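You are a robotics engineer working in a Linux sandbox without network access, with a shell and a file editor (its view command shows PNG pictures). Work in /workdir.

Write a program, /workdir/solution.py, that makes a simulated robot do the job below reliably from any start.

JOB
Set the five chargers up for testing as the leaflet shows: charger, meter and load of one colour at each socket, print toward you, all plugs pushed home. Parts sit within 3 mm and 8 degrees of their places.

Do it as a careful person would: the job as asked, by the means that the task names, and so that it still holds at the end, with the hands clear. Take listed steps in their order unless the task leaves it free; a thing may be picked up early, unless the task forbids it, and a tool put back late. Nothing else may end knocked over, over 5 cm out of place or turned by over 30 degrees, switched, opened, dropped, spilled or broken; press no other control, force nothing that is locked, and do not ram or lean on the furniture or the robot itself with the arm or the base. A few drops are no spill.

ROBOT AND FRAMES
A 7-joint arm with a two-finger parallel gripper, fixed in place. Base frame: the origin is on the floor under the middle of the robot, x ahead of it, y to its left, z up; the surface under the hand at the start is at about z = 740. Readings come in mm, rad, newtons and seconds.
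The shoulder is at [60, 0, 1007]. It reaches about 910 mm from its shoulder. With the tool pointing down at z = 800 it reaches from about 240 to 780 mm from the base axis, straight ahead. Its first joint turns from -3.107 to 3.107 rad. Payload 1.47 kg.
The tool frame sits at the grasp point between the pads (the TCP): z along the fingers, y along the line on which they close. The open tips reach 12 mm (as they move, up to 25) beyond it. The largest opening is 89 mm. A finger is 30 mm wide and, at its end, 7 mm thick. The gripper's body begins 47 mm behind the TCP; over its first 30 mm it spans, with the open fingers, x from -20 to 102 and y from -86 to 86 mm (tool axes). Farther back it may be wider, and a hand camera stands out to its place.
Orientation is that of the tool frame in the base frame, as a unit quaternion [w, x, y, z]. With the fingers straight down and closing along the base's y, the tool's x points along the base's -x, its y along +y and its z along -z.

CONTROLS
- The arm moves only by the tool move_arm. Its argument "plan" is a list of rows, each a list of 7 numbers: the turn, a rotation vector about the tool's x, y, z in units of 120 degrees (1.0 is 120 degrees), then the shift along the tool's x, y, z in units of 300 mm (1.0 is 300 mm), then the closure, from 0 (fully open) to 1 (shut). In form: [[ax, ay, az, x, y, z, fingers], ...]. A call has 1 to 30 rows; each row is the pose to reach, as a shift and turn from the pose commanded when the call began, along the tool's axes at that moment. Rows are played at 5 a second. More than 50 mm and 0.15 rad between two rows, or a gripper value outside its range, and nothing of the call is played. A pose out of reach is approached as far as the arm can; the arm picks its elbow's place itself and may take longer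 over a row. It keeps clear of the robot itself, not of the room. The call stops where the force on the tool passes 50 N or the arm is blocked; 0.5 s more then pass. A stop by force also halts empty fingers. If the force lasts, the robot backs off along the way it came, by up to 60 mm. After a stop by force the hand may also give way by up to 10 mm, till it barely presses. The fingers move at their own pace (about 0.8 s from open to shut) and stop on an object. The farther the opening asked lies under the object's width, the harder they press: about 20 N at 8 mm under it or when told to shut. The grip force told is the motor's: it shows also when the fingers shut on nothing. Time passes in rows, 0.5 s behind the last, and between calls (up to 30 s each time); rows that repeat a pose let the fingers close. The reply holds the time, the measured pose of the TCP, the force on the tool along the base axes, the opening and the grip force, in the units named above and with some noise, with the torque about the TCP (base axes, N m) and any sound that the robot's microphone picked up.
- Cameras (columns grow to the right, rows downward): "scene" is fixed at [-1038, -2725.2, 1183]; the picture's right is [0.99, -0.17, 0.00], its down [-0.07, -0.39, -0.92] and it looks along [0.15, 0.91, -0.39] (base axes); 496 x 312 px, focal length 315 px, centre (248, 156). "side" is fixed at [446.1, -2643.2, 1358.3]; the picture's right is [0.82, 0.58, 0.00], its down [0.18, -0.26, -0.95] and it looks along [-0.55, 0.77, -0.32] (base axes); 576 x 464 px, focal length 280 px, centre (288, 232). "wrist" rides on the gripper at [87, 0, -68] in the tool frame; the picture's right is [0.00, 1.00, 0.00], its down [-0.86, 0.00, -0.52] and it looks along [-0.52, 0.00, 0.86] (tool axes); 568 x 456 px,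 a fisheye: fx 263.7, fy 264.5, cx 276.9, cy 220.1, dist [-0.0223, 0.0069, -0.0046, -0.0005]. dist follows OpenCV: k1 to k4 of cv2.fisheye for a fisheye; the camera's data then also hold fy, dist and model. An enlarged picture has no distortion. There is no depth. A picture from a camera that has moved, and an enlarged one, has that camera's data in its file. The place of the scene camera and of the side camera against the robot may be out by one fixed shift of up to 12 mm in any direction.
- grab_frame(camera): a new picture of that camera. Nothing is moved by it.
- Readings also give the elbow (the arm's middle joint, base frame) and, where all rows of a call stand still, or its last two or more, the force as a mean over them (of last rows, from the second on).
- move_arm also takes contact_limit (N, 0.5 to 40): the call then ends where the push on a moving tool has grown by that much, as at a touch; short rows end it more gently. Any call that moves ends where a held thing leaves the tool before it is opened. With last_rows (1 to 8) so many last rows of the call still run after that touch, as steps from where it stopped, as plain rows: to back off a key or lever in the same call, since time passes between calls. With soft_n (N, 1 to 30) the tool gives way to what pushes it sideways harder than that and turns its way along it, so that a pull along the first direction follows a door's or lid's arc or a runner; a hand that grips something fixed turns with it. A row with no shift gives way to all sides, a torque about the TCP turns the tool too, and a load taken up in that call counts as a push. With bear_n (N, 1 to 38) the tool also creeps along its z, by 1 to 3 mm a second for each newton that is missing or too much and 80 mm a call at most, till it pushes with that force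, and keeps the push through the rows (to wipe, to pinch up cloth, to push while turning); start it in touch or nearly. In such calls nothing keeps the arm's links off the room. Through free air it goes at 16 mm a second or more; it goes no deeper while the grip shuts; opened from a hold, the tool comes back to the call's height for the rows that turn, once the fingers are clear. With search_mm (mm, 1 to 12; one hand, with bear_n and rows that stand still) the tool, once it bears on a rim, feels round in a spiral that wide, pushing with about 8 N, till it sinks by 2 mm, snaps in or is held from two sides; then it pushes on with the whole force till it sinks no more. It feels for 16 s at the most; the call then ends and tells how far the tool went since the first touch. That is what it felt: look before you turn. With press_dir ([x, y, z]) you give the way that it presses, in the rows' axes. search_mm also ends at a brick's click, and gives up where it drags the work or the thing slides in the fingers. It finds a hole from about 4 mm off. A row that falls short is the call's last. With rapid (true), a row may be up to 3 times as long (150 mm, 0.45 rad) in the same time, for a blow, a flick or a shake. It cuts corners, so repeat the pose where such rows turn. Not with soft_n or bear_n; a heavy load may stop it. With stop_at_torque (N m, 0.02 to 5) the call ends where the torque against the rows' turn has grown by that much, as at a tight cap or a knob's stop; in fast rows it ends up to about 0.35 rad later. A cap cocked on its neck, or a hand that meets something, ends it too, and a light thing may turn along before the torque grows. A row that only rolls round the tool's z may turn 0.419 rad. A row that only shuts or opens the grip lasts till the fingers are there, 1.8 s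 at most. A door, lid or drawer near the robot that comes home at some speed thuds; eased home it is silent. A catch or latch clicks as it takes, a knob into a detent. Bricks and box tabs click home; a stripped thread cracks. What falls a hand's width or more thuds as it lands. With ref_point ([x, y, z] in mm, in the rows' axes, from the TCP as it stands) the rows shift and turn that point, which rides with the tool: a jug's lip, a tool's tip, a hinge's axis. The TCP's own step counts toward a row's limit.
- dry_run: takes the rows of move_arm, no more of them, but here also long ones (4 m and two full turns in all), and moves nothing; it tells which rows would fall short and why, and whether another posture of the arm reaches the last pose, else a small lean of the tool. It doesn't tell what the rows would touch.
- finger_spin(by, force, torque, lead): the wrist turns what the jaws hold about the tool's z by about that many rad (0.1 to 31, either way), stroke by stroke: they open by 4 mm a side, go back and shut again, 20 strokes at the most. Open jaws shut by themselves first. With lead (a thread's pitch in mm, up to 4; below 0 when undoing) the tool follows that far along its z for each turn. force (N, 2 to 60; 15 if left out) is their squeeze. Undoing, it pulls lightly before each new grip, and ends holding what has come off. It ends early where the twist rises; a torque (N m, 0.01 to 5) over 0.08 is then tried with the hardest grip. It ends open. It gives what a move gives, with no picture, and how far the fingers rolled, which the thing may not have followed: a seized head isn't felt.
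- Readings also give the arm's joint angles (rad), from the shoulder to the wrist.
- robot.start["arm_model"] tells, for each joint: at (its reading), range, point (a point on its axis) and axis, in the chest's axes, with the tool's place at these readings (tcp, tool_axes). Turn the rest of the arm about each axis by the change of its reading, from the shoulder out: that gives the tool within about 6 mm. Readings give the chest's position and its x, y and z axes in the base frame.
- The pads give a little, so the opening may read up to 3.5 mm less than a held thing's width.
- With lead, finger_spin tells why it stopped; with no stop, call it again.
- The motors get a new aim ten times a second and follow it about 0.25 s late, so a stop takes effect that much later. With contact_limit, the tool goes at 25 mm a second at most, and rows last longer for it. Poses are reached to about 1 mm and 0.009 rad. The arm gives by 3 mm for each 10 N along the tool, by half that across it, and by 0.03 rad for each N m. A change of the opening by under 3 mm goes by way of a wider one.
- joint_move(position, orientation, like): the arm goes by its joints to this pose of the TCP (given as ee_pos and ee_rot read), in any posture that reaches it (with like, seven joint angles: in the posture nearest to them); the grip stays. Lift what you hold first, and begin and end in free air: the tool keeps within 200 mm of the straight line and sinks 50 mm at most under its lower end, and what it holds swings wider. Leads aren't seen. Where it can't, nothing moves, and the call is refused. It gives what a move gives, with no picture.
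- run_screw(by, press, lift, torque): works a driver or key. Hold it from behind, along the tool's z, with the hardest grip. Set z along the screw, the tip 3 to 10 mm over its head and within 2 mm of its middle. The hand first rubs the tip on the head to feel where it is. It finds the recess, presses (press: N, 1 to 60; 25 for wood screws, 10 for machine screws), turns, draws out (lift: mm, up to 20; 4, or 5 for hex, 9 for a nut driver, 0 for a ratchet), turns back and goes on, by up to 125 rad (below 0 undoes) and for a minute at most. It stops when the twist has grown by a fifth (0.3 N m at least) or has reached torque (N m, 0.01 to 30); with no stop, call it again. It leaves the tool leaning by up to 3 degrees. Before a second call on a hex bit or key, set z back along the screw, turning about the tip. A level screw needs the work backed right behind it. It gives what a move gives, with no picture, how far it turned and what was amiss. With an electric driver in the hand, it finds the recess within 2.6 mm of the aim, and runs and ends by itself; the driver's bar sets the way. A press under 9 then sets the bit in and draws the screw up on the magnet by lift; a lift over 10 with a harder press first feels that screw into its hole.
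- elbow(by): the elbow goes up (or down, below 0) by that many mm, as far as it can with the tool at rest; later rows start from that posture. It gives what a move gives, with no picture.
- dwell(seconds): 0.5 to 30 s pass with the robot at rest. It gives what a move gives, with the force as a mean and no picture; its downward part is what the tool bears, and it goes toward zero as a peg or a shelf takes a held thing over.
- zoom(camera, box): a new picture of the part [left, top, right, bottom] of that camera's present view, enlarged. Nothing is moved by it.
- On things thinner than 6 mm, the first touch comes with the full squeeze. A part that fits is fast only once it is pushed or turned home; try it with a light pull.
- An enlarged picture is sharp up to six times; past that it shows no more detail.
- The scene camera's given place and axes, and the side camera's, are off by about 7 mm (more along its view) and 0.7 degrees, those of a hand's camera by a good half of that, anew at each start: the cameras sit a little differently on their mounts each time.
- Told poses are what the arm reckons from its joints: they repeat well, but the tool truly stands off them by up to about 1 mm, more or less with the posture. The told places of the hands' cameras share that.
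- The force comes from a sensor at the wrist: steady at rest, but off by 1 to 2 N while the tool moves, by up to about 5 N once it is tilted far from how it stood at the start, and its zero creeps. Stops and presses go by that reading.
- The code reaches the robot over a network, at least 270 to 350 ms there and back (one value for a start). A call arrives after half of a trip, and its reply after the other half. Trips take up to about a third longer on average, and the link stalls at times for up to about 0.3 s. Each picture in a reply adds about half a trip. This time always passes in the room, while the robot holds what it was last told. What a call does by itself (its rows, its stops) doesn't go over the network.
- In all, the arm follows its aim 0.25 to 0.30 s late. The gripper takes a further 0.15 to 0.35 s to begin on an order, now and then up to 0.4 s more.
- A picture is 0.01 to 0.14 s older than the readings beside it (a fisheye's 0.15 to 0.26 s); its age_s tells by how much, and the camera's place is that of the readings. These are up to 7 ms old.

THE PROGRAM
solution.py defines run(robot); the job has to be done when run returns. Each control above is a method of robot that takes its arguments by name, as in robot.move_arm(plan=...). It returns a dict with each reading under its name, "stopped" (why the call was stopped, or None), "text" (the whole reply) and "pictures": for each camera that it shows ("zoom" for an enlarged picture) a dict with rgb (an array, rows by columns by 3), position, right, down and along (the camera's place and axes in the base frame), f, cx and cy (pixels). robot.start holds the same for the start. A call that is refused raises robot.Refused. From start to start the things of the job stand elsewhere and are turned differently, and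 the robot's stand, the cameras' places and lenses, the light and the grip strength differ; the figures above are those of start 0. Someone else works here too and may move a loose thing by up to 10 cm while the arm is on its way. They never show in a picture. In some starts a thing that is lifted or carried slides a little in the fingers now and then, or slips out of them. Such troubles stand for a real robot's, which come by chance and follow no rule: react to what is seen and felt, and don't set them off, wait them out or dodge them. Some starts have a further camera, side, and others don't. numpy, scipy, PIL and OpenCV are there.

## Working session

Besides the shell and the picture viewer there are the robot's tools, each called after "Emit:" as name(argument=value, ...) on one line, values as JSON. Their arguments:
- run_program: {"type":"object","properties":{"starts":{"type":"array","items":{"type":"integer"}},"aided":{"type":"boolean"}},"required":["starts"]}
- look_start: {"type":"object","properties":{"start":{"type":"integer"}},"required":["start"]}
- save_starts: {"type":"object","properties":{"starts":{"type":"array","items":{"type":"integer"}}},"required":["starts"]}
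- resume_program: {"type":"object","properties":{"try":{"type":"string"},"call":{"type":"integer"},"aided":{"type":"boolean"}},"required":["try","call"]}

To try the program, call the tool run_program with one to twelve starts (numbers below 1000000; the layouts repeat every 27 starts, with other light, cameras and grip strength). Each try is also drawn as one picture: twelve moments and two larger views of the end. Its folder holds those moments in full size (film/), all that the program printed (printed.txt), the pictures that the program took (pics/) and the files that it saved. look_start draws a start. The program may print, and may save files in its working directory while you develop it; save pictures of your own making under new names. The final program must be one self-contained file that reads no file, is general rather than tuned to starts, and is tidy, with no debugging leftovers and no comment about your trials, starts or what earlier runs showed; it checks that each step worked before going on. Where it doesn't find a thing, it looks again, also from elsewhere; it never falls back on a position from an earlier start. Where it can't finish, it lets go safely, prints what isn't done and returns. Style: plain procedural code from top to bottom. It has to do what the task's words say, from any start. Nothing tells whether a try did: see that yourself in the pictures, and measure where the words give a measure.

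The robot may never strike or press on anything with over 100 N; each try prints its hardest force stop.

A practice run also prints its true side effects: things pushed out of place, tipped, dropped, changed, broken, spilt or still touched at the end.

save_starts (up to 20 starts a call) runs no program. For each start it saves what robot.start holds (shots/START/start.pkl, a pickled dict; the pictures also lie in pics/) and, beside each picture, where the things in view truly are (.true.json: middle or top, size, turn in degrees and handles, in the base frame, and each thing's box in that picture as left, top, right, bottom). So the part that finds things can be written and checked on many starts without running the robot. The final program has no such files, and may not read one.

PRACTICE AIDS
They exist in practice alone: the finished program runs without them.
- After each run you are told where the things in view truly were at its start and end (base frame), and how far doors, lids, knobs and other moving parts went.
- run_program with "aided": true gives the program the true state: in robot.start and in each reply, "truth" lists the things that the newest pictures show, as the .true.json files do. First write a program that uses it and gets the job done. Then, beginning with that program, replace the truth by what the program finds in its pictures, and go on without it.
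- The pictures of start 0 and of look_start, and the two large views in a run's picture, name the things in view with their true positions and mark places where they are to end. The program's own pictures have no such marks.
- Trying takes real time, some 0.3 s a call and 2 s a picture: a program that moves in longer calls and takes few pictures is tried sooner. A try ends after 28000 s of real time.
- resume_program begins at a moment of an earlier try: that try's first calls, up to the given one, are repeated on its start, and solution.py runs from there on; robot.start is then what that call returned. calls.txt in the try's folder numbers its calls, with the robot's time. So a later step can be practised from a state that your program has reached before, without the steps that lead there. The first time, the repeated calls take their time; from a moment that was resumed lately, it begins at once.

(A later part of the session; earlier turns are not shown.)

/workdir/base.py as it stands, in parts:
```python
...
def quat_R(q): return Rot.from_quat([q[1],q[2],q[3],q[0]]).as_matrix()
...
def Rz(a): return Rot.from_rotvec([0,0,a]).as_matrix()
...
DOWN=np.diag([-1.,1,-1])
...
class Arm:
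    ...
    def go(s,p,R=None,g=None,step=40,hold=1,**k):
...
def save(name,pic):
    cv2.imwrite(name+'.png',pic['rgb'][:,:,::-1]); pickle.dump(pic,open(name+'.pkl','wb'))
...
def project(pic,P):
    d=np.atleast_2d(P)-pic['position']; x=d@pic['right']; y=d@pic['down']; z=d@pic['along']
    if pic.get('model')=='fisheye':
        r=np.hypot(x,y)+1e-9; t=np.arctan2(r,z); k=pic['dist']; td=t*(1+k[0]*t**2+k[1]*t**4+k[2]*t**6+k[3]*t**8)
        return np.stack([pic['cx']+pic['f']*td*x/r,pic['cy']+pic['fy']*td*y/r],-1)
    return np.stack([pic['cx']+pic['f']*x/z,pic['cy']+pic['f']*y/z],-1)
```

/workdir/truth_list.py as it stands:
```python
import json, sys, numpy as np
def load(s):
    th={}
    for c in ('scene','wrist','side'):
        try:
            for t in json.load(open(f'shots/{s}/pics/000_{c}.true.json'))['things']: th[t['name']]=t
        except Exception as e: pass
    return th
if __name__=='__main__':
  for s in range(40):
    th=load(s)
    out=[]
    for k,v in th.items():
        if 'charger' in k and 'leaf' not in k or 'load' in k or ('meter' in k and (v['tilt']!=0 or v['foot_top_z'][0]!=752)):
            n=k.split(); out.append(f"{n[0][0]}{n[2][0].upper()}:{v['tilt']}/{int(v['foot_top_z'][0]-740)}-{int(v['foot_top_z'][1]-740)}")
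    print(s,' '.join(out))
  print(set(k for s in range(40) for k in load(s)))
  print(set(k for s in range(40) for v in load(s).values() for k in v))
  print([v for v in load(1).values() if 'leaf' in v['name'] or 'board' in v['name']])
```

Emit:
run_program(starts=[0])

```text
start 0: the program ran to its end; ended at 79 s after 48 calls; force stops 0; side effects: none; picture: runs/005_start0/film.png
truly, at the start (base frame, mm): white wall charger middle [557.0, 194.0, 760.0], turned 144.0 degrees; blue wall charger middle [377.0, 399.0, 752.0], turned -22.0 degrees; red wall charger middle [392.0, 175.0, 765.0], turned -157.0 degrees; green wall charger middle [307.0, 117.0, 760.0], turned -113.0 degrees; yellow wall charger middle [278.0, 216.0, 757.0], turned 2.0 degrees; white usb meter middle [353.0, 0.0, 782.0], turned -90.0 degrees; blue usb meter middle [353.0, -130.0, 782.0], turned -90.0 degrees; red usb meter middle [353.0, -195.0, 782.0], turned -90.0 degrees; green usb meter middle [353.0, 65.0, 782.0], turned -90.0 degrees; yellow usb meter middle [353.0, -65.0, 782.0], turned -90.0 degrees; white test load middle [311.0, -344.0, 772.0], turned 0.0 degrees; blue test load middle [384.0, -402.0, 772.0], turned -155.0 degrees; red test load middle [568.0, -376.0, 772.0], turned 7.0 degrees; green test load middle [487.0, -403.0, 772.0], turned 100.0 degrees; yellow test load middle [429.0, -249.0, 772.0], turned 159.0 degrees; black test strip middle [503.0, -65.0, 769.0], turned -90.0 degrees
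truly, at the end (base frame, mm): white wall charger middle [557.0, 194.0, 760.0], turned 144.0 degrees; blue wall charger middle [377.0, 399.0, 752.0], turned -22.0 degrees; red wall charger middle [392.0, 175.0, 765.0], turned -157.0 degrees; green wall charger middle [307.0, 117.0, 760.0], turned -113.0 degrees; yellow wall charger middle [278.0, 216.0, 757.0], turned 2.0 degrees; white usb meter middle [353.0, 0.0, 782.0], turned -90.0 degrees; blue usb meter middle [353.0, -130.0, 782.0], turned -90.0 degrees; red usb meter middle [353.0, -195.0, 782.0], turned -90.0 degrees; green usb meter middle [353.0, 65.0, 782.0], turned -90.0 degrees; yellow usb meter middle [353.0, -65.0, 782.0], turned -90.0 degrees; white test load middle [311.0, -344.0, 772.0], turned 0.0 degrees; blue test load middle [384.0, -402.0, 772.0], turned -155.0 degrees; red test load middle [568.0, -376.0, 772.0], turned 7.0 degrees; green test load middle [487.0, -403.0, 772.0], turned 100.0 degrees; yellow test load middle [429.0, -249.0, 772.0], turned 159.0 degrees; black test strip middle [503.0, -65.0, 769.0], turned -90.0 degrees
c_red [431.26416753 175.         851.79474263] None [430.9, 175.5, 852.3] [2.539, -0.668, -2.033, 1.909, -0.318, 1.426, -2.461]
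c_red2 [371.65987011 139.7698616  861.20817801] None [370.5, 140.6, 862.0] [-0.41, -0.525, 0.813, 2.761, 0.841, 0.742, 1.827]
c_white [521.7698616  173.65987011 856.20817801] None [522.2, 173.8, 855.7] [-0.424, 0.148, 0.766, 2.347, -0.129, 0.445, 3.049]
c_yellow [263.60639522 216.         860.45878983] None [262.9, 215.2, 860.4] [0.969, -0.433, -0.169, 2.782, -0.082, 0.803, -2.274]
m_top [392.26416753   0.         878.79474263] None [391.7, 0.7, 878.4] [-1.197, 0.335, 1.269, 2.161, -0.244, 1.447, -2.902]
m_front [304.08944567   0.         882.29655859] None [304.3, -0.1, 893.1] [-2.859, 1.234, 2.738, 3.14, -0.517, 0.923, -2.803]
l_top [ 468.26416753 -249.          866.79474263] None [468.2, -248.4, 866.5] [-1.311, 1.37, 1.651, 1.497, -1.241, 2.189, -2.887]
l_side [ 402.85123305 -217.83711305  868.20817801] None [402.9, -217.0, 869.2] [-2.192, 1.162, 1.819, 2.508, -1.365, 1.3, -1.892]
l_red [ 532.7698616  -355.65987011  868.20817801] None [533.5, -354.9, 868.2] [-1.754, 1.147, 1.496, 1.845, -1.314, 1.185, -2.539]
l_white [ 303.93594702 -303.93776477  868.20817801] None [303.1, -303.4, 868.9] [-2.601, 0.953, 1.855, 2.555, -1.251, 1.169, -1.707]
strip [449.31974022 -65.         871.20817801] None [449.7, -64.9, 871.4] [-1.89, 1.239, 1.826, 2.552, -1.333, 1.244, -2.426]
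strip_top [542.26416753 -65.         856.79474263] None [541.9, -64.1, 856.7] [-0.908, 1.255, 1.463, 1.395, -0.981, 2.011, -2.628]
```

```bash
cd /workdir; cat > mont.py <<'E'
import cv2,numpy as np,sys
def mont(files,out,cols=3,size=568,flip=False):
    ims=[]
    for f in files:
        im=cv2.imread(f) if isinstance(f,str) else f
        if flip: im=im[::-1,::-1]
        s=size/max(im.shape[:2]); im=cv2.resize(im,None,fx=s,fy=s,interpolation=cv2.INTER_AREA if s<1 else cv2.INTER_CUBIC)
        c=np.zeros((size,size,3),np.uint8); c[:im.shape[0],:im.shape[1]]=im[:size,:size]
        if isinstance(f,str): cv2.putText(c,f.split('/')[-1][:-4],(4,18),0,.55,(0,255,255),1)
        ims.append(c)
    while len(ims)%cols: ims.append(ims[0]*0)
    cv2.imwrite(out,np.vstack([np.hstack(ims[i:i+cols]) for i in range(0,len(ims),cols)]))
if __name__=='__main__':
    mont(sys.argv[4:],sys.argv[1],int(sys.argv[2]),int(sys.argv[3]))
E
cd runs/005_start0; python3 ../../mont.py ../../v/a.png 3 568 c_red.png c_red2.png c_white.png c_yellow.png m_top.png m_front.png;  python3 ../../mont.py ../../v/b.png 3 568 l_top.png l_side.png l_red.png l_white.png strip.png strip_top.png
```

```text
(no output)
```

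View /workdir/v/a.png

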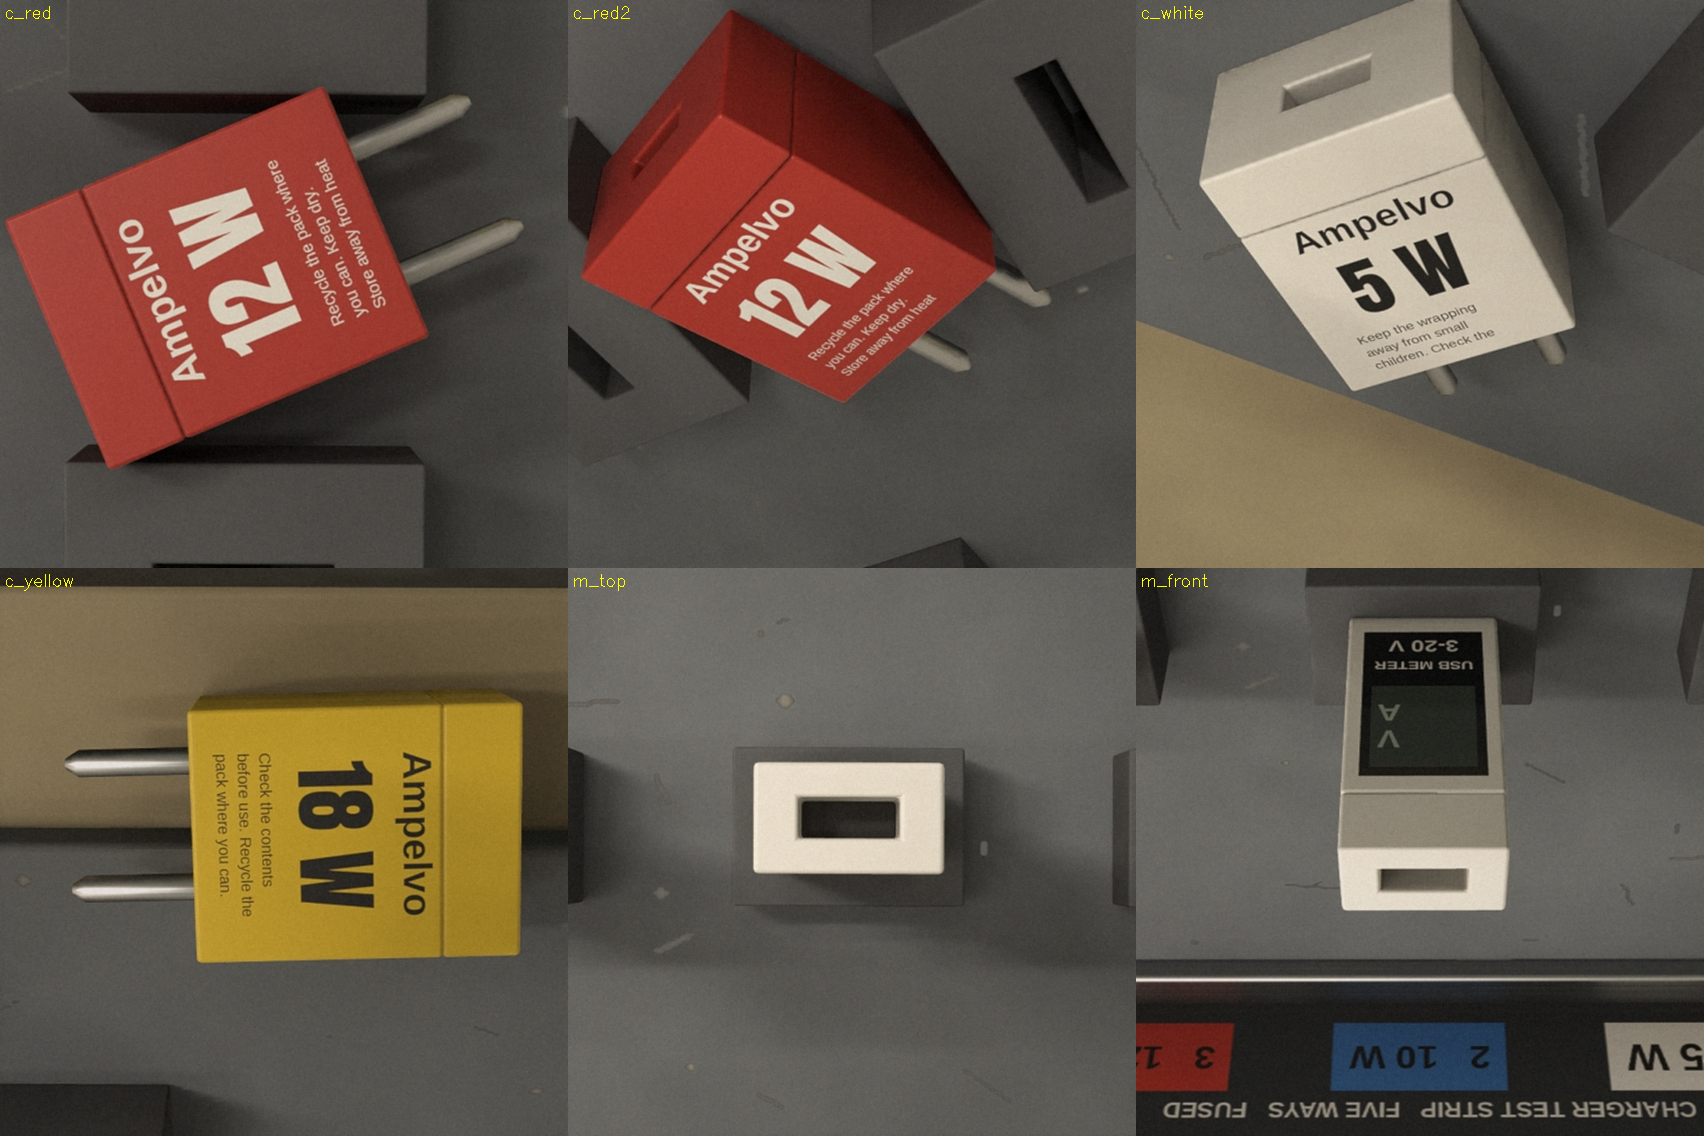

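View /workdir/v/b.png

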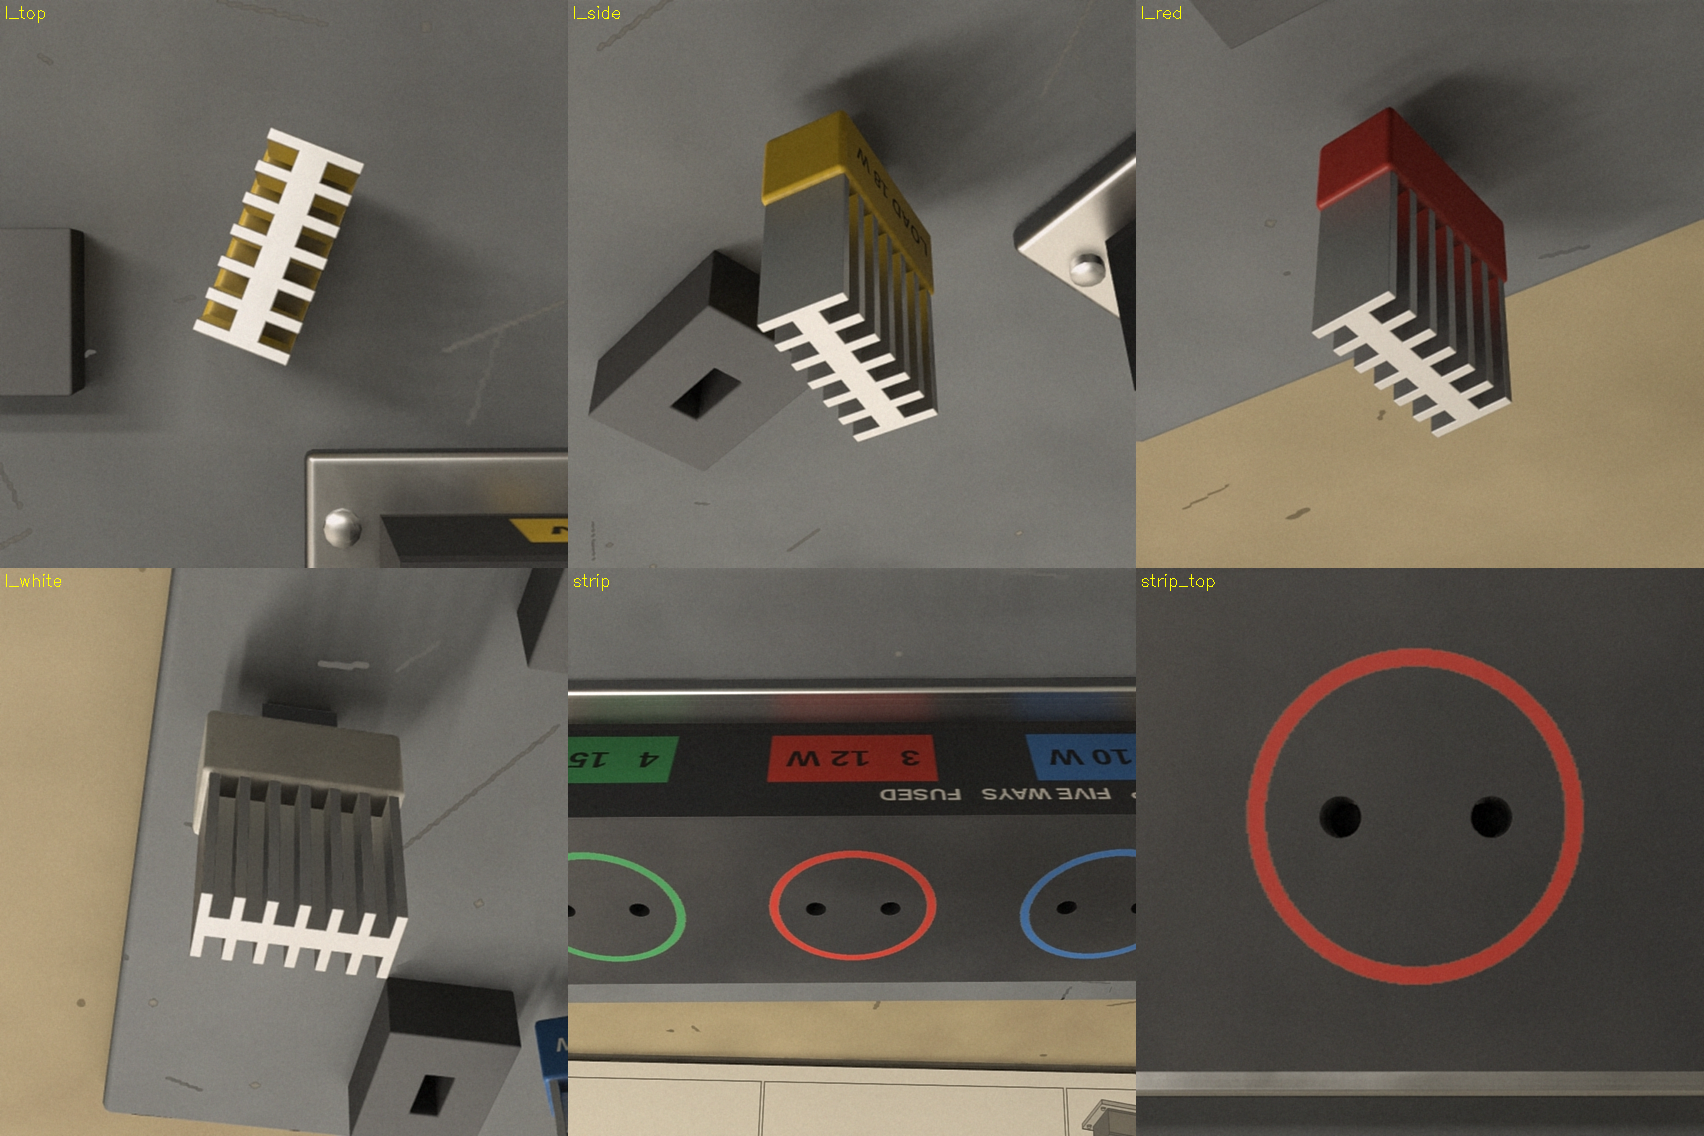

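Emit:
save_starts(starts=[40,41,42,43,44,45,46,47,48,49,50,51,52,53,54,55,56,57,58,59])

```text
shots/40: start.pkl, pics/000_scene.true.json, pics/000_wrist.true.json, pics/000_side.true.json
shots/41: start.pkl, pics/000_scene.true.json, pics/000_wrist.true.json, pics/000_side.true.json
shots/42: start.pkl, pics/000_scene.true.json, pics/000_wrist.true.json, pics/000_side.true.json
shots/43: start.pkl, pics/000_scene.true.json, pics/000_wrist.true.json, pics/000_side.true.json
shots/44: start.pkl, pics/000_scene.true.json, pics/000_wrist.true.json, pics/000_side.true.json
shots/45: start.pkl, pics/000_scene.true.json, pics/000_wrist.true.json, pics/000_side.true.json
shots/46: start.pkl, pics/000_scene.true.json, pics/000_wrist.true.json, pics/000_side.true.json
shots/47: start.pkl, pics/000_scene.true.json, pics/000_wrist.true.json, pics/000_side.true.json
shots/48: start.pkl, pics/000_scene.true.json, pics/000_wrist.true.json, pics/000_side.true.json
shots/49: start.pkl, pics/000_scene.true.json, pics/000_wrist.true.json, pics/000_side.true.json
shots/50: start.pkl, pics/000_scene.true.json, pics/000_wrist.true.json, pics/000_side.true.json
shots/51: start.pkl, pics/000_scene.true.json, pics/000_wrist.true.json, pics/000_side.true.json
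shots/52: start.pkl, pics/000_scene.true.json, pics/000_wrist.true.json, pics/000_side.true.json
shots/53: start.pkl, pics/000_scene.true.json, pics/000_wrist.true.json, pics/000_side.true.json
shots/54: start.pkl, pics/000_scene.true.json, pics/000_wrist.true.json, pics/000_side.true.json
shots/55: start.pkl, pics/000_scene.true.json, pics/000_wrist.true.json, pics/000_side.true.json
shots/56: start.pkl, pics/000_scene.true.json, pics/000_wrist.true.json, pics/000_side.true.json
shots/57: start.pkl, pics/000_scene.true.json, pics/000_wrist.true.json, pics/000_side.true.json
shots/58: start.pkl, pics/000_scene.true.json, pics/000_wrist.true.json, pics/000_side.true.json
shots/59: start.pkl, pics/000_scene.true.json, pics/000_wrist.true.json, pics/000_side.true.json
```

```bash
cd /workdir; cat > t1.py <<'E'
from truth_list import load
import numpy as np
for s in range(60):
    th=load(s)
    b=None
    if 'grey test board' in th: t=th['grey test board']; a=np.radians(t['yaw']+90); b=np.array(t['centre'][:2])
    elif 'black test strip' in th: t=th['black test strip']; a=np.radians(t['yaw']+90); b=np.array(t['centre'][:2])-55*np.array([np.cos(a),np.sin(a)])
    elif 'yellow usb meter' in th: t=th['yellow usb meter']; a=np.radians(t['yaw']+90); b=np.array(t['centre'][:2])+95*np.array([np.cos(a),np.sin(a)])
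    if b is None: print(s,'?'); continue
    M=np.array([[np.cos(a),np.sin(a)],[-np.sin(a),np.cos(a)]])
    P={k:v for k,v in th.items() if 'wall' in k or 'load' in k}
    d={k:np.hypot(v['centre'][0]-60,v['centre'][1]) for k,v in P.items()}
    uv=np.array([M@(np.array(v['centre'][:2])-b) for v in P.values()])
    k=max(d,key=d.get); lf=th.get('charger test leaflet')
    print(s,round(np.degrees(a)),(M@b).round(),len(P),'far',k.split()[0]+k.split()[2][0],round(d[k]),P[k]['tilt'],'near',round(min(d.values())),'u',uv[:,0].min().round(),uv[:,0].max().round(),'v',uv[:,1].min().round(),uv[:,1].max().round(), lf and ((M@(np.array(lf['centre'][:2])-b)).round(),lf['yaw']+90-round(np.degrees(a))))
E
python3 t1.py
cat > solution.py <<'E'
import sys; sys.path.insert(0,'/workdir')
from base import *
def run(robot):
    a=Arm(robot)
    D=np.radians
    side=robot.start['pictures']['side']
    def shot(n,h=26):
        c=project(side,a.p+[0,0,90])[0]
        z=robot.zoom(camera='side',box=[int(c[0]-h),int(c[1]-h),int(c[0]+h),int(c[1]+h)]); z['pictures']['zoom']['tool']=(a.last['ee_pos'],a.last['ee_rot']); save(n,z['pictures']['zoom'])
    a.go([300,-500,1100],DOWN,hold=3); shot('g_x')
    a.go([300,-500,1100],Rz(D(-90))@DOWN,hold=3); shot('g_y0')
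    for g in (0,.3,.6,.85,1):
        r=a.go(a.p,g=g,hold=7); print(g,r['width'],r['gripper_force'])
        if g in(.6,1): shot('g_y%d'%(g*100))
        z=robot.zoom(camera='wrist',box=[277-200,160,277+200,456]); save('w%d'%(g*100),z['pictures']['zoom'])
    a.go([415,-65,1000],DOWN,hold=2)
    for g in (1,.85,.7,.6,.45,.3,.15,0):
        a.go([415,-65,790],g=g,hold=5)
        r=a.go([415,-65,750],contact_limit=3,step=4); print(g,r['stopped'],r['width'],r['ee_pos'],r['force'])
        r=robot.dwell(seconds=.5); print('   ',r['ee_pos'],r['force'])
    print(a.last['text'])
    a.go([415,-65,900])
    z=robot.zoom(camera='wrist',box=[420,100,520,200]); print({k:v for k,v in z['pictures']['zoom'].items() if k!='rgb'})
    z=robot.grab_frame(camera='wrist'); print({k:v for k,v in z['pictures']['wrist'].items() if k!='rgb'}); print(z.keys())
    print(robot.dry_run(plan=[[0,0,0,-2,0,0,0],[0,0,0,0,0,0,0]]))
E
```

```text
0 0 [448. -65.] 10 far redl 632 0 near 273 u -170.0 120.0 v -338.0 464.0 None
1 -45 [ 448. -115.] 6 far redl 649 0 near 285 u -153.0 91.0 v -264.0 448.0 (array([288.,  43.]), -3.0)
2 45 [499. -15.] 10 far whitec 685 102 near 335 u -182.0 165.0 v -301.0 315.0 None
3 0 [ 448. -115.] 10 far greenl 705 0 near 326 u -141.0 116.0 v -441.0 471.0 None
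4 45 [598. -65.] 10 far redl 728 0 near 446 u -170.0 107.0 v -411.0 380.0 None
5 45 [499. -15.] 8 far whitec 685 90 near 374 u -169.0 148.0 v -434.0 295.0 None
6 45 [548.  35.] 9 far bluec 752 90 near 500 u -52.0 158.0 v -437.0 446.0 None
7 45 [598.  35.] 10 far whitec 715 90 near 454 u -157.0 86.0 v -438.0 435.0 None
8 45 [ 498. -115.] 10 far whitec 662 90 near 354 u -180.0 146.0 v -373.0 400.0 None
9 0 [ 448. -115.] 10 far greenl 679 0 near 253 u -161.0 107.0 v -431.0 377.0 None
10 45 [ 498. -115.] 10 far redl 702 0 near 400 u -137.0 145.0 v -395.0 471.0 None
11 45 [548. -64.] 8 far whitec 660 90 near 429 u -148.0 69.0 v -436.0 346.0 None
12 0 [ 448. -115.] 10 far redl 638 0 near 250 u -152.0 134.0 v -373.0 355.0 None
13 0 [448. -15.] 10 far greenl 569 0 near 270 u -184.0 8.0 v -459.0 382.0 None
14 0 [ 448. -115.] 10 far greenl 653 0 near 329 u -176.0 84.0 v -407.0 463.0 None
15 45 [498. -65.] 9 far whitec 676 87 near 398 u -151.0 171.0 v -346.0 383.0 None
16 45 [548. -65.] 6 far whitec 714 90 near 389 u -139.0 135.0 v -309.0 385.0 None
17 45 [498. -16.] 10 far redl 660 0 near 444 u -100.0 124.0 v -412.0 380.0 None
18 45 [598. -65.] 9 far redl 806 92 near 478 u -163.0 199.0 v -326.0 476.0 None
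19 45 [499. -15.] 7 far whitec 706 90 near 368 u -175.0 144.0 v -431.0 383.0 None
20 45 [ 498. -165.] 7 far bluel 563 0 near 410 u -181.0 20.0 v -368.0 415.0 None
21 45 [ 598. -115.] 8 far greenl 729 0 near 439 u -149.0 70.0 v -396.0 499.0 None
22 45 [ 548. -115.] 8 far greenl 764 92 near 383 u -160.0 139.0 v -441.0 467.0 None
23 45 [548. -15.] 7 far whitec 711 90 near 482 u -151.0 139.0 v -302.0 410.0 None
24 45 [598. -65.] 9 far whitec 761 90 near 461 u -156.0 136.0 v -372.0 421.0 None
25 45 [498.  35.] 9 far bluec 743 80 near 445 u -54.0 132.0 v -436.0 483.0 None
26 45 [ 598. -165.] 10 far greenl 786 0 near 452 u -175.0 70.0 v -432.0 458.0 None
27 0 [448. -65.] 10 far redl 632 0 near 273 u -170.0 120.0 v -338.0 464.0 None
28 -45 [ 448. -115.] 10 far greenl 692 0 near 285 u -154.0 90.0 v -407.0 448.0 None
29 45 [498. -16.] 7 far redc 585 90 near 440 u -107.0 64.0 v -300.0 316.0 None
30 0 [ 448. -115.] 10 far greenl 705 0 near 326 u -141.0 116.0 v -441.0 471.0 None
31 45 [598. -65.] 8 far redl 728 0 near 446 u -170.0 107.0 v -398.0 380.0 None
32 45 [498. -16.] 10 far whitec 685 90 near 374 u -168.0 148.0 v -433.0 491.0 None
33 45 [548.  35.] 10 far bluec 752 90 near 500 u -52.0 158.0 v -437.0 446.0 None
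34 45 [598.  35.] 7 far whitec 715 90 near 570 u -130.0 86.0 v -356.0 434.0 None
35 45 [ 498. -115.] 9 far whitec 662 90 near 354 u -180.0 146.0 v -373.0 400.0 None
36 0 [ 448. -115.] 10 far greenl 679 0 near 253 u -161.0 107.0 v -431.0 377.0 None
37 45 [ 498. -115.] 10 far redl 702 0 near 400 u -137.0 145.0 v -395.0 471.0 None
38 45 [548. -64.] 9 far bluec 673 90 near 429 u -148.0 69.0 v -358.0 467.0 None
39 0 [ 448. -115.] 10 far redl 638 0 near 250 u -152.0 134.0 v -373.0 355.0 None
40 0 [448. -15.] 10 far greenl 569 0 near 270 u -184.0 8.0 v -459.0 382.0 None
41 0 [ 448. -115.] 10 far greenl 653 0 near 329 u -176.0 84.0 v -407.0 463.0 None
42 45 [498. -65.] 8 far whitec 676 87 near 443 u -151.0 171.0 v -346.0 458.0 None
43 45 [548. -64.] 7 far whitec 714 90 near 389 u -139.0 134.0 v -310.0 385.0 None
44 45 [498. -16.] 10 far redl 660 0 near 444 u -100.0 124.0 v -412.0 380.0 None
45 45 [598. -65.] 8 far whitec 697 90 near 478 u -164.0 44.0 v -395.0 431.0 None
46 45 [498. -16.] 10 far whitec 706 90 near 368 u -175.0 144.0 v -431.0 384.0 None
47 45 [ 498. -165.] 8 far redl 671 0 near 410 u -180.0 28.0 v -368.0 365.0 (array([326.,  94.]), -1.0)
48 45 [ 598. -115.] 9 far redl 728 0 near 439 u -149.0 70.0 v -315.0 499.0 None
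49 45 [ 548. -115.] 10 far greenl 764 92 near 383 u -160.0 138.0 v -441.0 467.0 None
50 45 [548. -15.] 9 far whitec 711 90 near 458 u -158.0 138.0 v -350.0 410.0 None
51 45 [598. -65.] 9 far whitec 761 90 near 461 u -156.0 136.0 v -369.0 484.0 None
52 45 [498.  35.] 8 far whitec 694 90 near 445 u -54.0 132.0 v -436.0 292.0 (array([ 287., -134.]), -1.0)
53 45 [ 598. -165.] 9 far redl 755 0 near 452 u -175.0 70.0 v -315.0 459.0 None
54 0 [448. -65.] 10 far redl 632 0 near 273 u -170.0 120.0 v -338.0 464.0 None
55 -45 [ 448. -115.] 10 far greenl 692 0 near 285 u -154.0 90.0 v -407.0 448.0 None
56 45 [498. -16.] 10 far whitec 685 102 near 335 u -182.0 165.0 v -300.0 316.0 None
57 0 [ 448. -115.] 10 far greenl 705 0 near 326 u -141.0 116.0 v -441.0 471.0 None
58 45 [598. -65.] 10 far redl 728 0 near 446 u -170.0 107.0 v -411.0 380.0 None
59 45 [498. -16.] 10 far whitec 685 90 near 374 u -168.0 148.0 v -433.0 491.0 None
```

Emit:
run_program(starts=[0])

```text
start 0: the program crashed; ended at 31 s after 19 calls; force stops 1, the hardest at 50 N; side effects: test strip is still touched; picture: runs/007_start0/film.png
truly, at the start (base frame, mm): white wall charger middle [557.0, 194.0, 760.0], turned 144.0 degrees; blue wall charger middle [377.0, 399.0, 752.0], turned -22.0 degrees; red wall charger middle [392.0, 175.0, 765.0], turned -157.0 degrees; green wall charger middle [307.0, 117.0, 760.0], turned -113.0 degrees; yellow wall charger middle [278.0, 216.0, 757.0], turned 2.0 degrees; white usb meter middle [353.0, 0.0, 782.0], turned -90.0 degrees; blue usb meter middle [353.0, -130.0, 782.0], turned -90.0 degrees; red usb meter middle [353.0, -195.0, 782.0], turned -90.0 degrees; green usb meter middle [353.0, 65.0, 782.0], turned -90.0 degrees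; yellow usb meter middle [353.0, -65.0, 782.0], turned -90.0 degrees; white test load middle [311.0, -344.0, 772.0], turned 0.0 degrees; blue test load middle [384.0, -402.0, 772.0], turned -155.0 degrees; red test load middle [568.0, -376.0, 772.0], turned 7.0 degrees; green test load middle [487.0, -403.0, 772.0], turned 100.0 degrees; yellow test load middle [429.0, -249.0, 772.0], turned 159.0 degrees; black test strip middle [503.0, -65.0, 769.0], turned -90.0 degrees
truly, at the end (base frame, mm): white wall charger middle [557.0, 194.0, 760.0], turned 144.0 degrees; red wall charger middle [392.0, 175.0, 765.0], turned -157.0 degrees; green wall charger middle [307.0, 117.0, 760.0], turned -113.0 degrees; yellow wall charger middle [278.0, 216.0, 757.0], turned 2.0 degrees; white usb meter middle [353.0, 0.0, 782.0], turned -90.0 degrees; blue usb meter middle [353.0, -130.0, 782.0], turned -90.0 degrees; red usb meter middle [353.0, -195.0, 782.0], turned -90.0 degrees; green usb meter middle [353.0, 65.0, 782.0], turned -90.0 degrees; yellow usb meter middle [353.0, -65.0, 782.0], turned -90.0 degrees; white test load middle [311.0, -344.0, 772.0], turned 0.0 degrees; blue test load middle [384.0, -402.0, 772.0], turned -155.0 degrees; red test load middle [568.0, -376.0, 772.0], turned 7.0 degrees; green test load middle [487.0, -403.0, 772.0], turned 100.0 degrees; yellow test load middle [429.0, -249.0, 772.0], turned 159.0 degrees; grey test board middle [448.0, -65.0, 754.0], turned -90.0 degrees; black test strip middle [503.0, -65.0, 769.0], turned -90.0 degrees
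0 88.8 0.0
0.3 62.0 0.1
0.6 36.0 0.0
0.85 12.7 0.0
1 0.0 16.6
Traceback (most recent call last):
  File "solution.py", line 19, in run
    r=a.go([415,-65,750],contact_limit=3,step=4); print(g,r['stopped'],r['width'],r['ee_pos'],r['force'])
  File "/workdir/base.py", line 22, in go
    s.last=s.r.move_arm(plan=[[float(x) for x in r] for r in rows],**k)
           ~~~~~~~~~~~~^^^^^^^^^^^^^^^^^^^^^^^^^^^^^^^^^^^^^^^^^^^^^^^^
Refused: the rows must be a list of 1 to 30 entries
```

```bash
cd /workdir/runs/007_start0; cat calls.txt | tail -5; python3 ../../mont.py ../../v/a.png 3 568 g_x.png g_y0.png g_y60.png g_y100.png w0.png w60.png; ls film
```

```text
14 24.3 s move_arm
15 24.6 s zoom
16 25.0 s zoom
17 28.8 s move_arm
18 30.8 s move_arm
00_0s.png
01_0s.png
02_8s.png
03_8s.png
04_14s.png
05_14s.png
06_21s.png
07_21s.png
08_29s.png
09_29s.png
10_31s.png
11_31s.png
```

View /workdir/runs/007_start0/film.png

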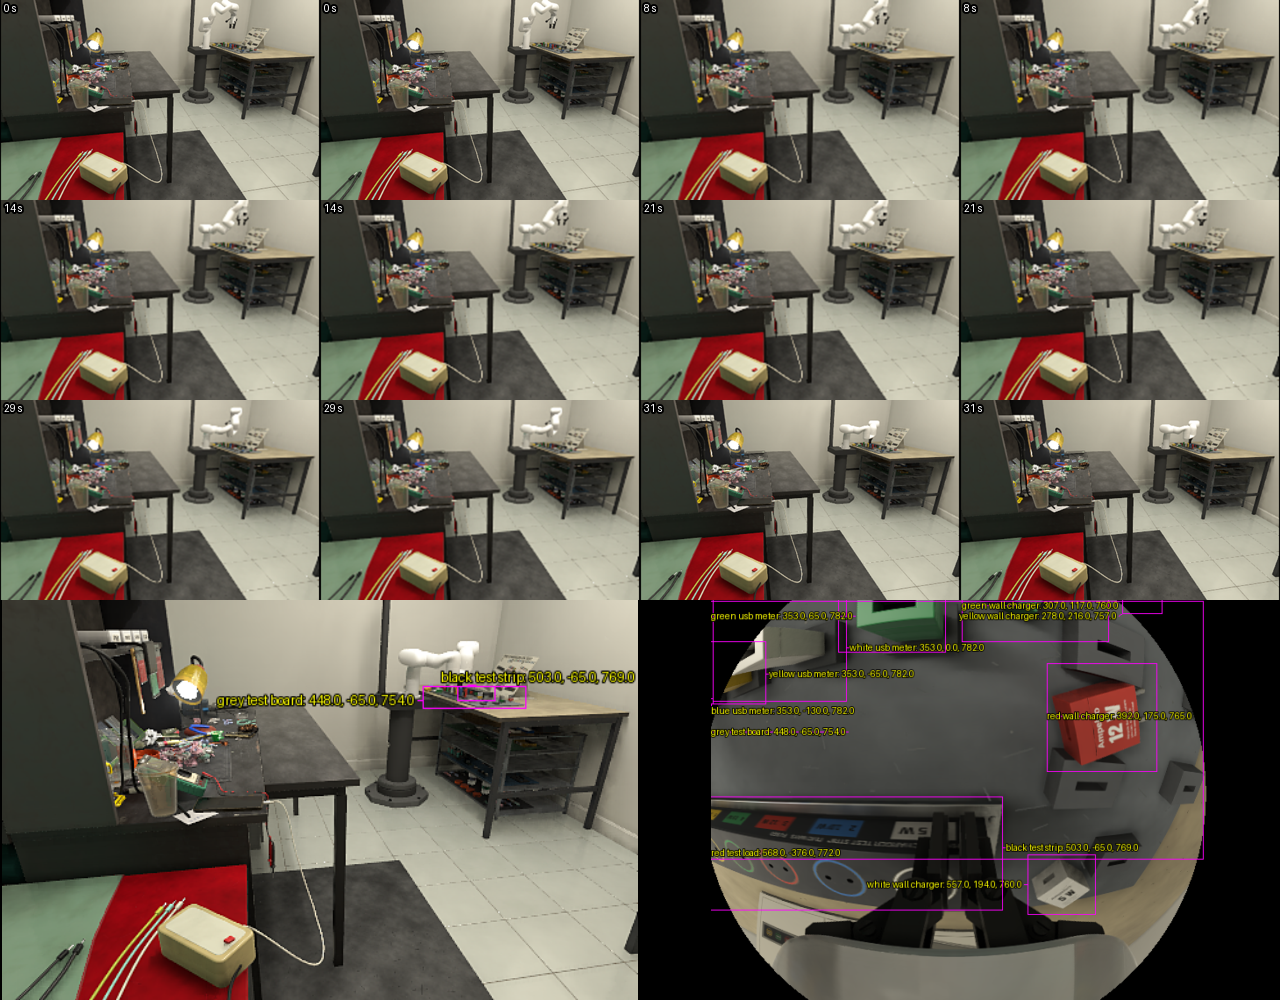

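View /workdir/v/a.png

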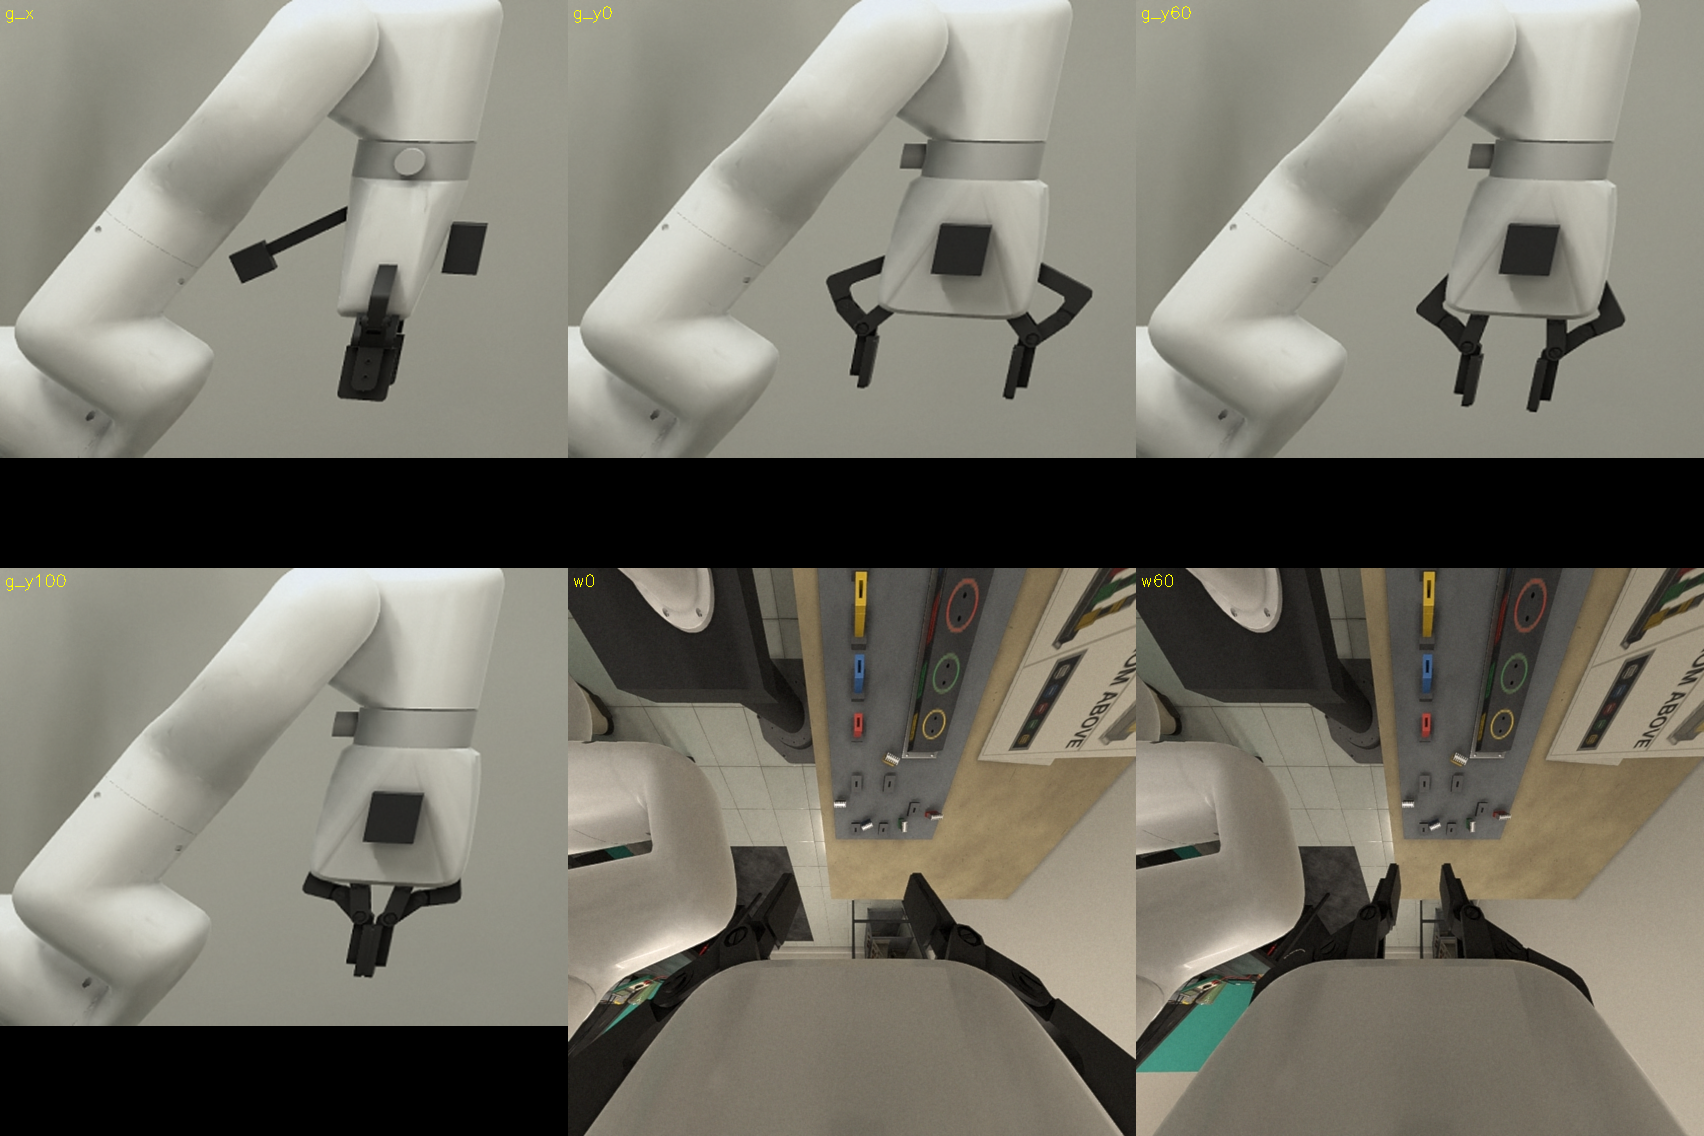

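```bash
cd /workdir; cat > t2.py <<'E'
from base import *
from mont import mont
out=[]
for n,ax in (('g_x',0),('g_y0',1),('g_y60',1),('g_y100',1)):
    p=pickle.load(open(f'runs/007_start0/{n}.pkl','rb')); P,q=p['tool']; R=quat_R(q); print(n,P,R.round(2).tolist())
    # rectify on the plane through the tool axis
    s=np.arange(-130,130,.4); z=np.arange(-260,60,.4); S,Z=np.meshgrid(s,z)
    pts=np.array(P)+S.reshape(-1,1)*R[:,ax]+Z.reshape(-1,1)*R[:,2]
    uv=project(p,pts).reshape(*S.shape,2).astype(np.float32)
    im=cv2.remap(p['rgb'][:,:,::-1].copy(),uv[...,0],uv[...,1],cv2.INTER_CUBIC)
    im=(255*(im/255.)**.6).astype(np.uint8)
    for v in range(-120,130,20): x=int((v+130)/.4); cv2.line(im,(x,0),(x,800),(0,200,255),1); cv2.putText(im,str(v),(x+1,12),0,.35,(0,0,255))
    for v in range(-240,60,20): y=int((v+260)/.4); cv2.line(im,(0,y),(650,y),(0,200,255),1); cv2.putText(im,str(v),(0,y-2),0,.35,(0,0,255))
    out.append(im)
cv2.imwrite('v/a.png',np.hstack(out[:3]))
E
python3 t2.py
```

```text
g_x [340.9, -352.0, 1075.8] [[-1.0, -0.0, 0.0], [-0.0, 1.0, 0.0], [-0.0, 0.0, -1.0]]
g_y0 [341.7, -353.0, 1076.7] [[-0.0, 1.0, 0.0], [1.0, 0.0, -0.0], [-0.0, -0.0, -1.0]]
g_y60 [341.7, -353.0, 1076.7] [[-0.0, 1.0, 0.0], [1.0, 0.0, -0.0], [-0.0, -0.0, -1.0]]
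g_y100 [341.7, -353.0, 1076.7] [[-0.0, 1.0, 0.0], [1.0, 0.0, -0.0], [-0.0, -0.0, -1.0]]
```

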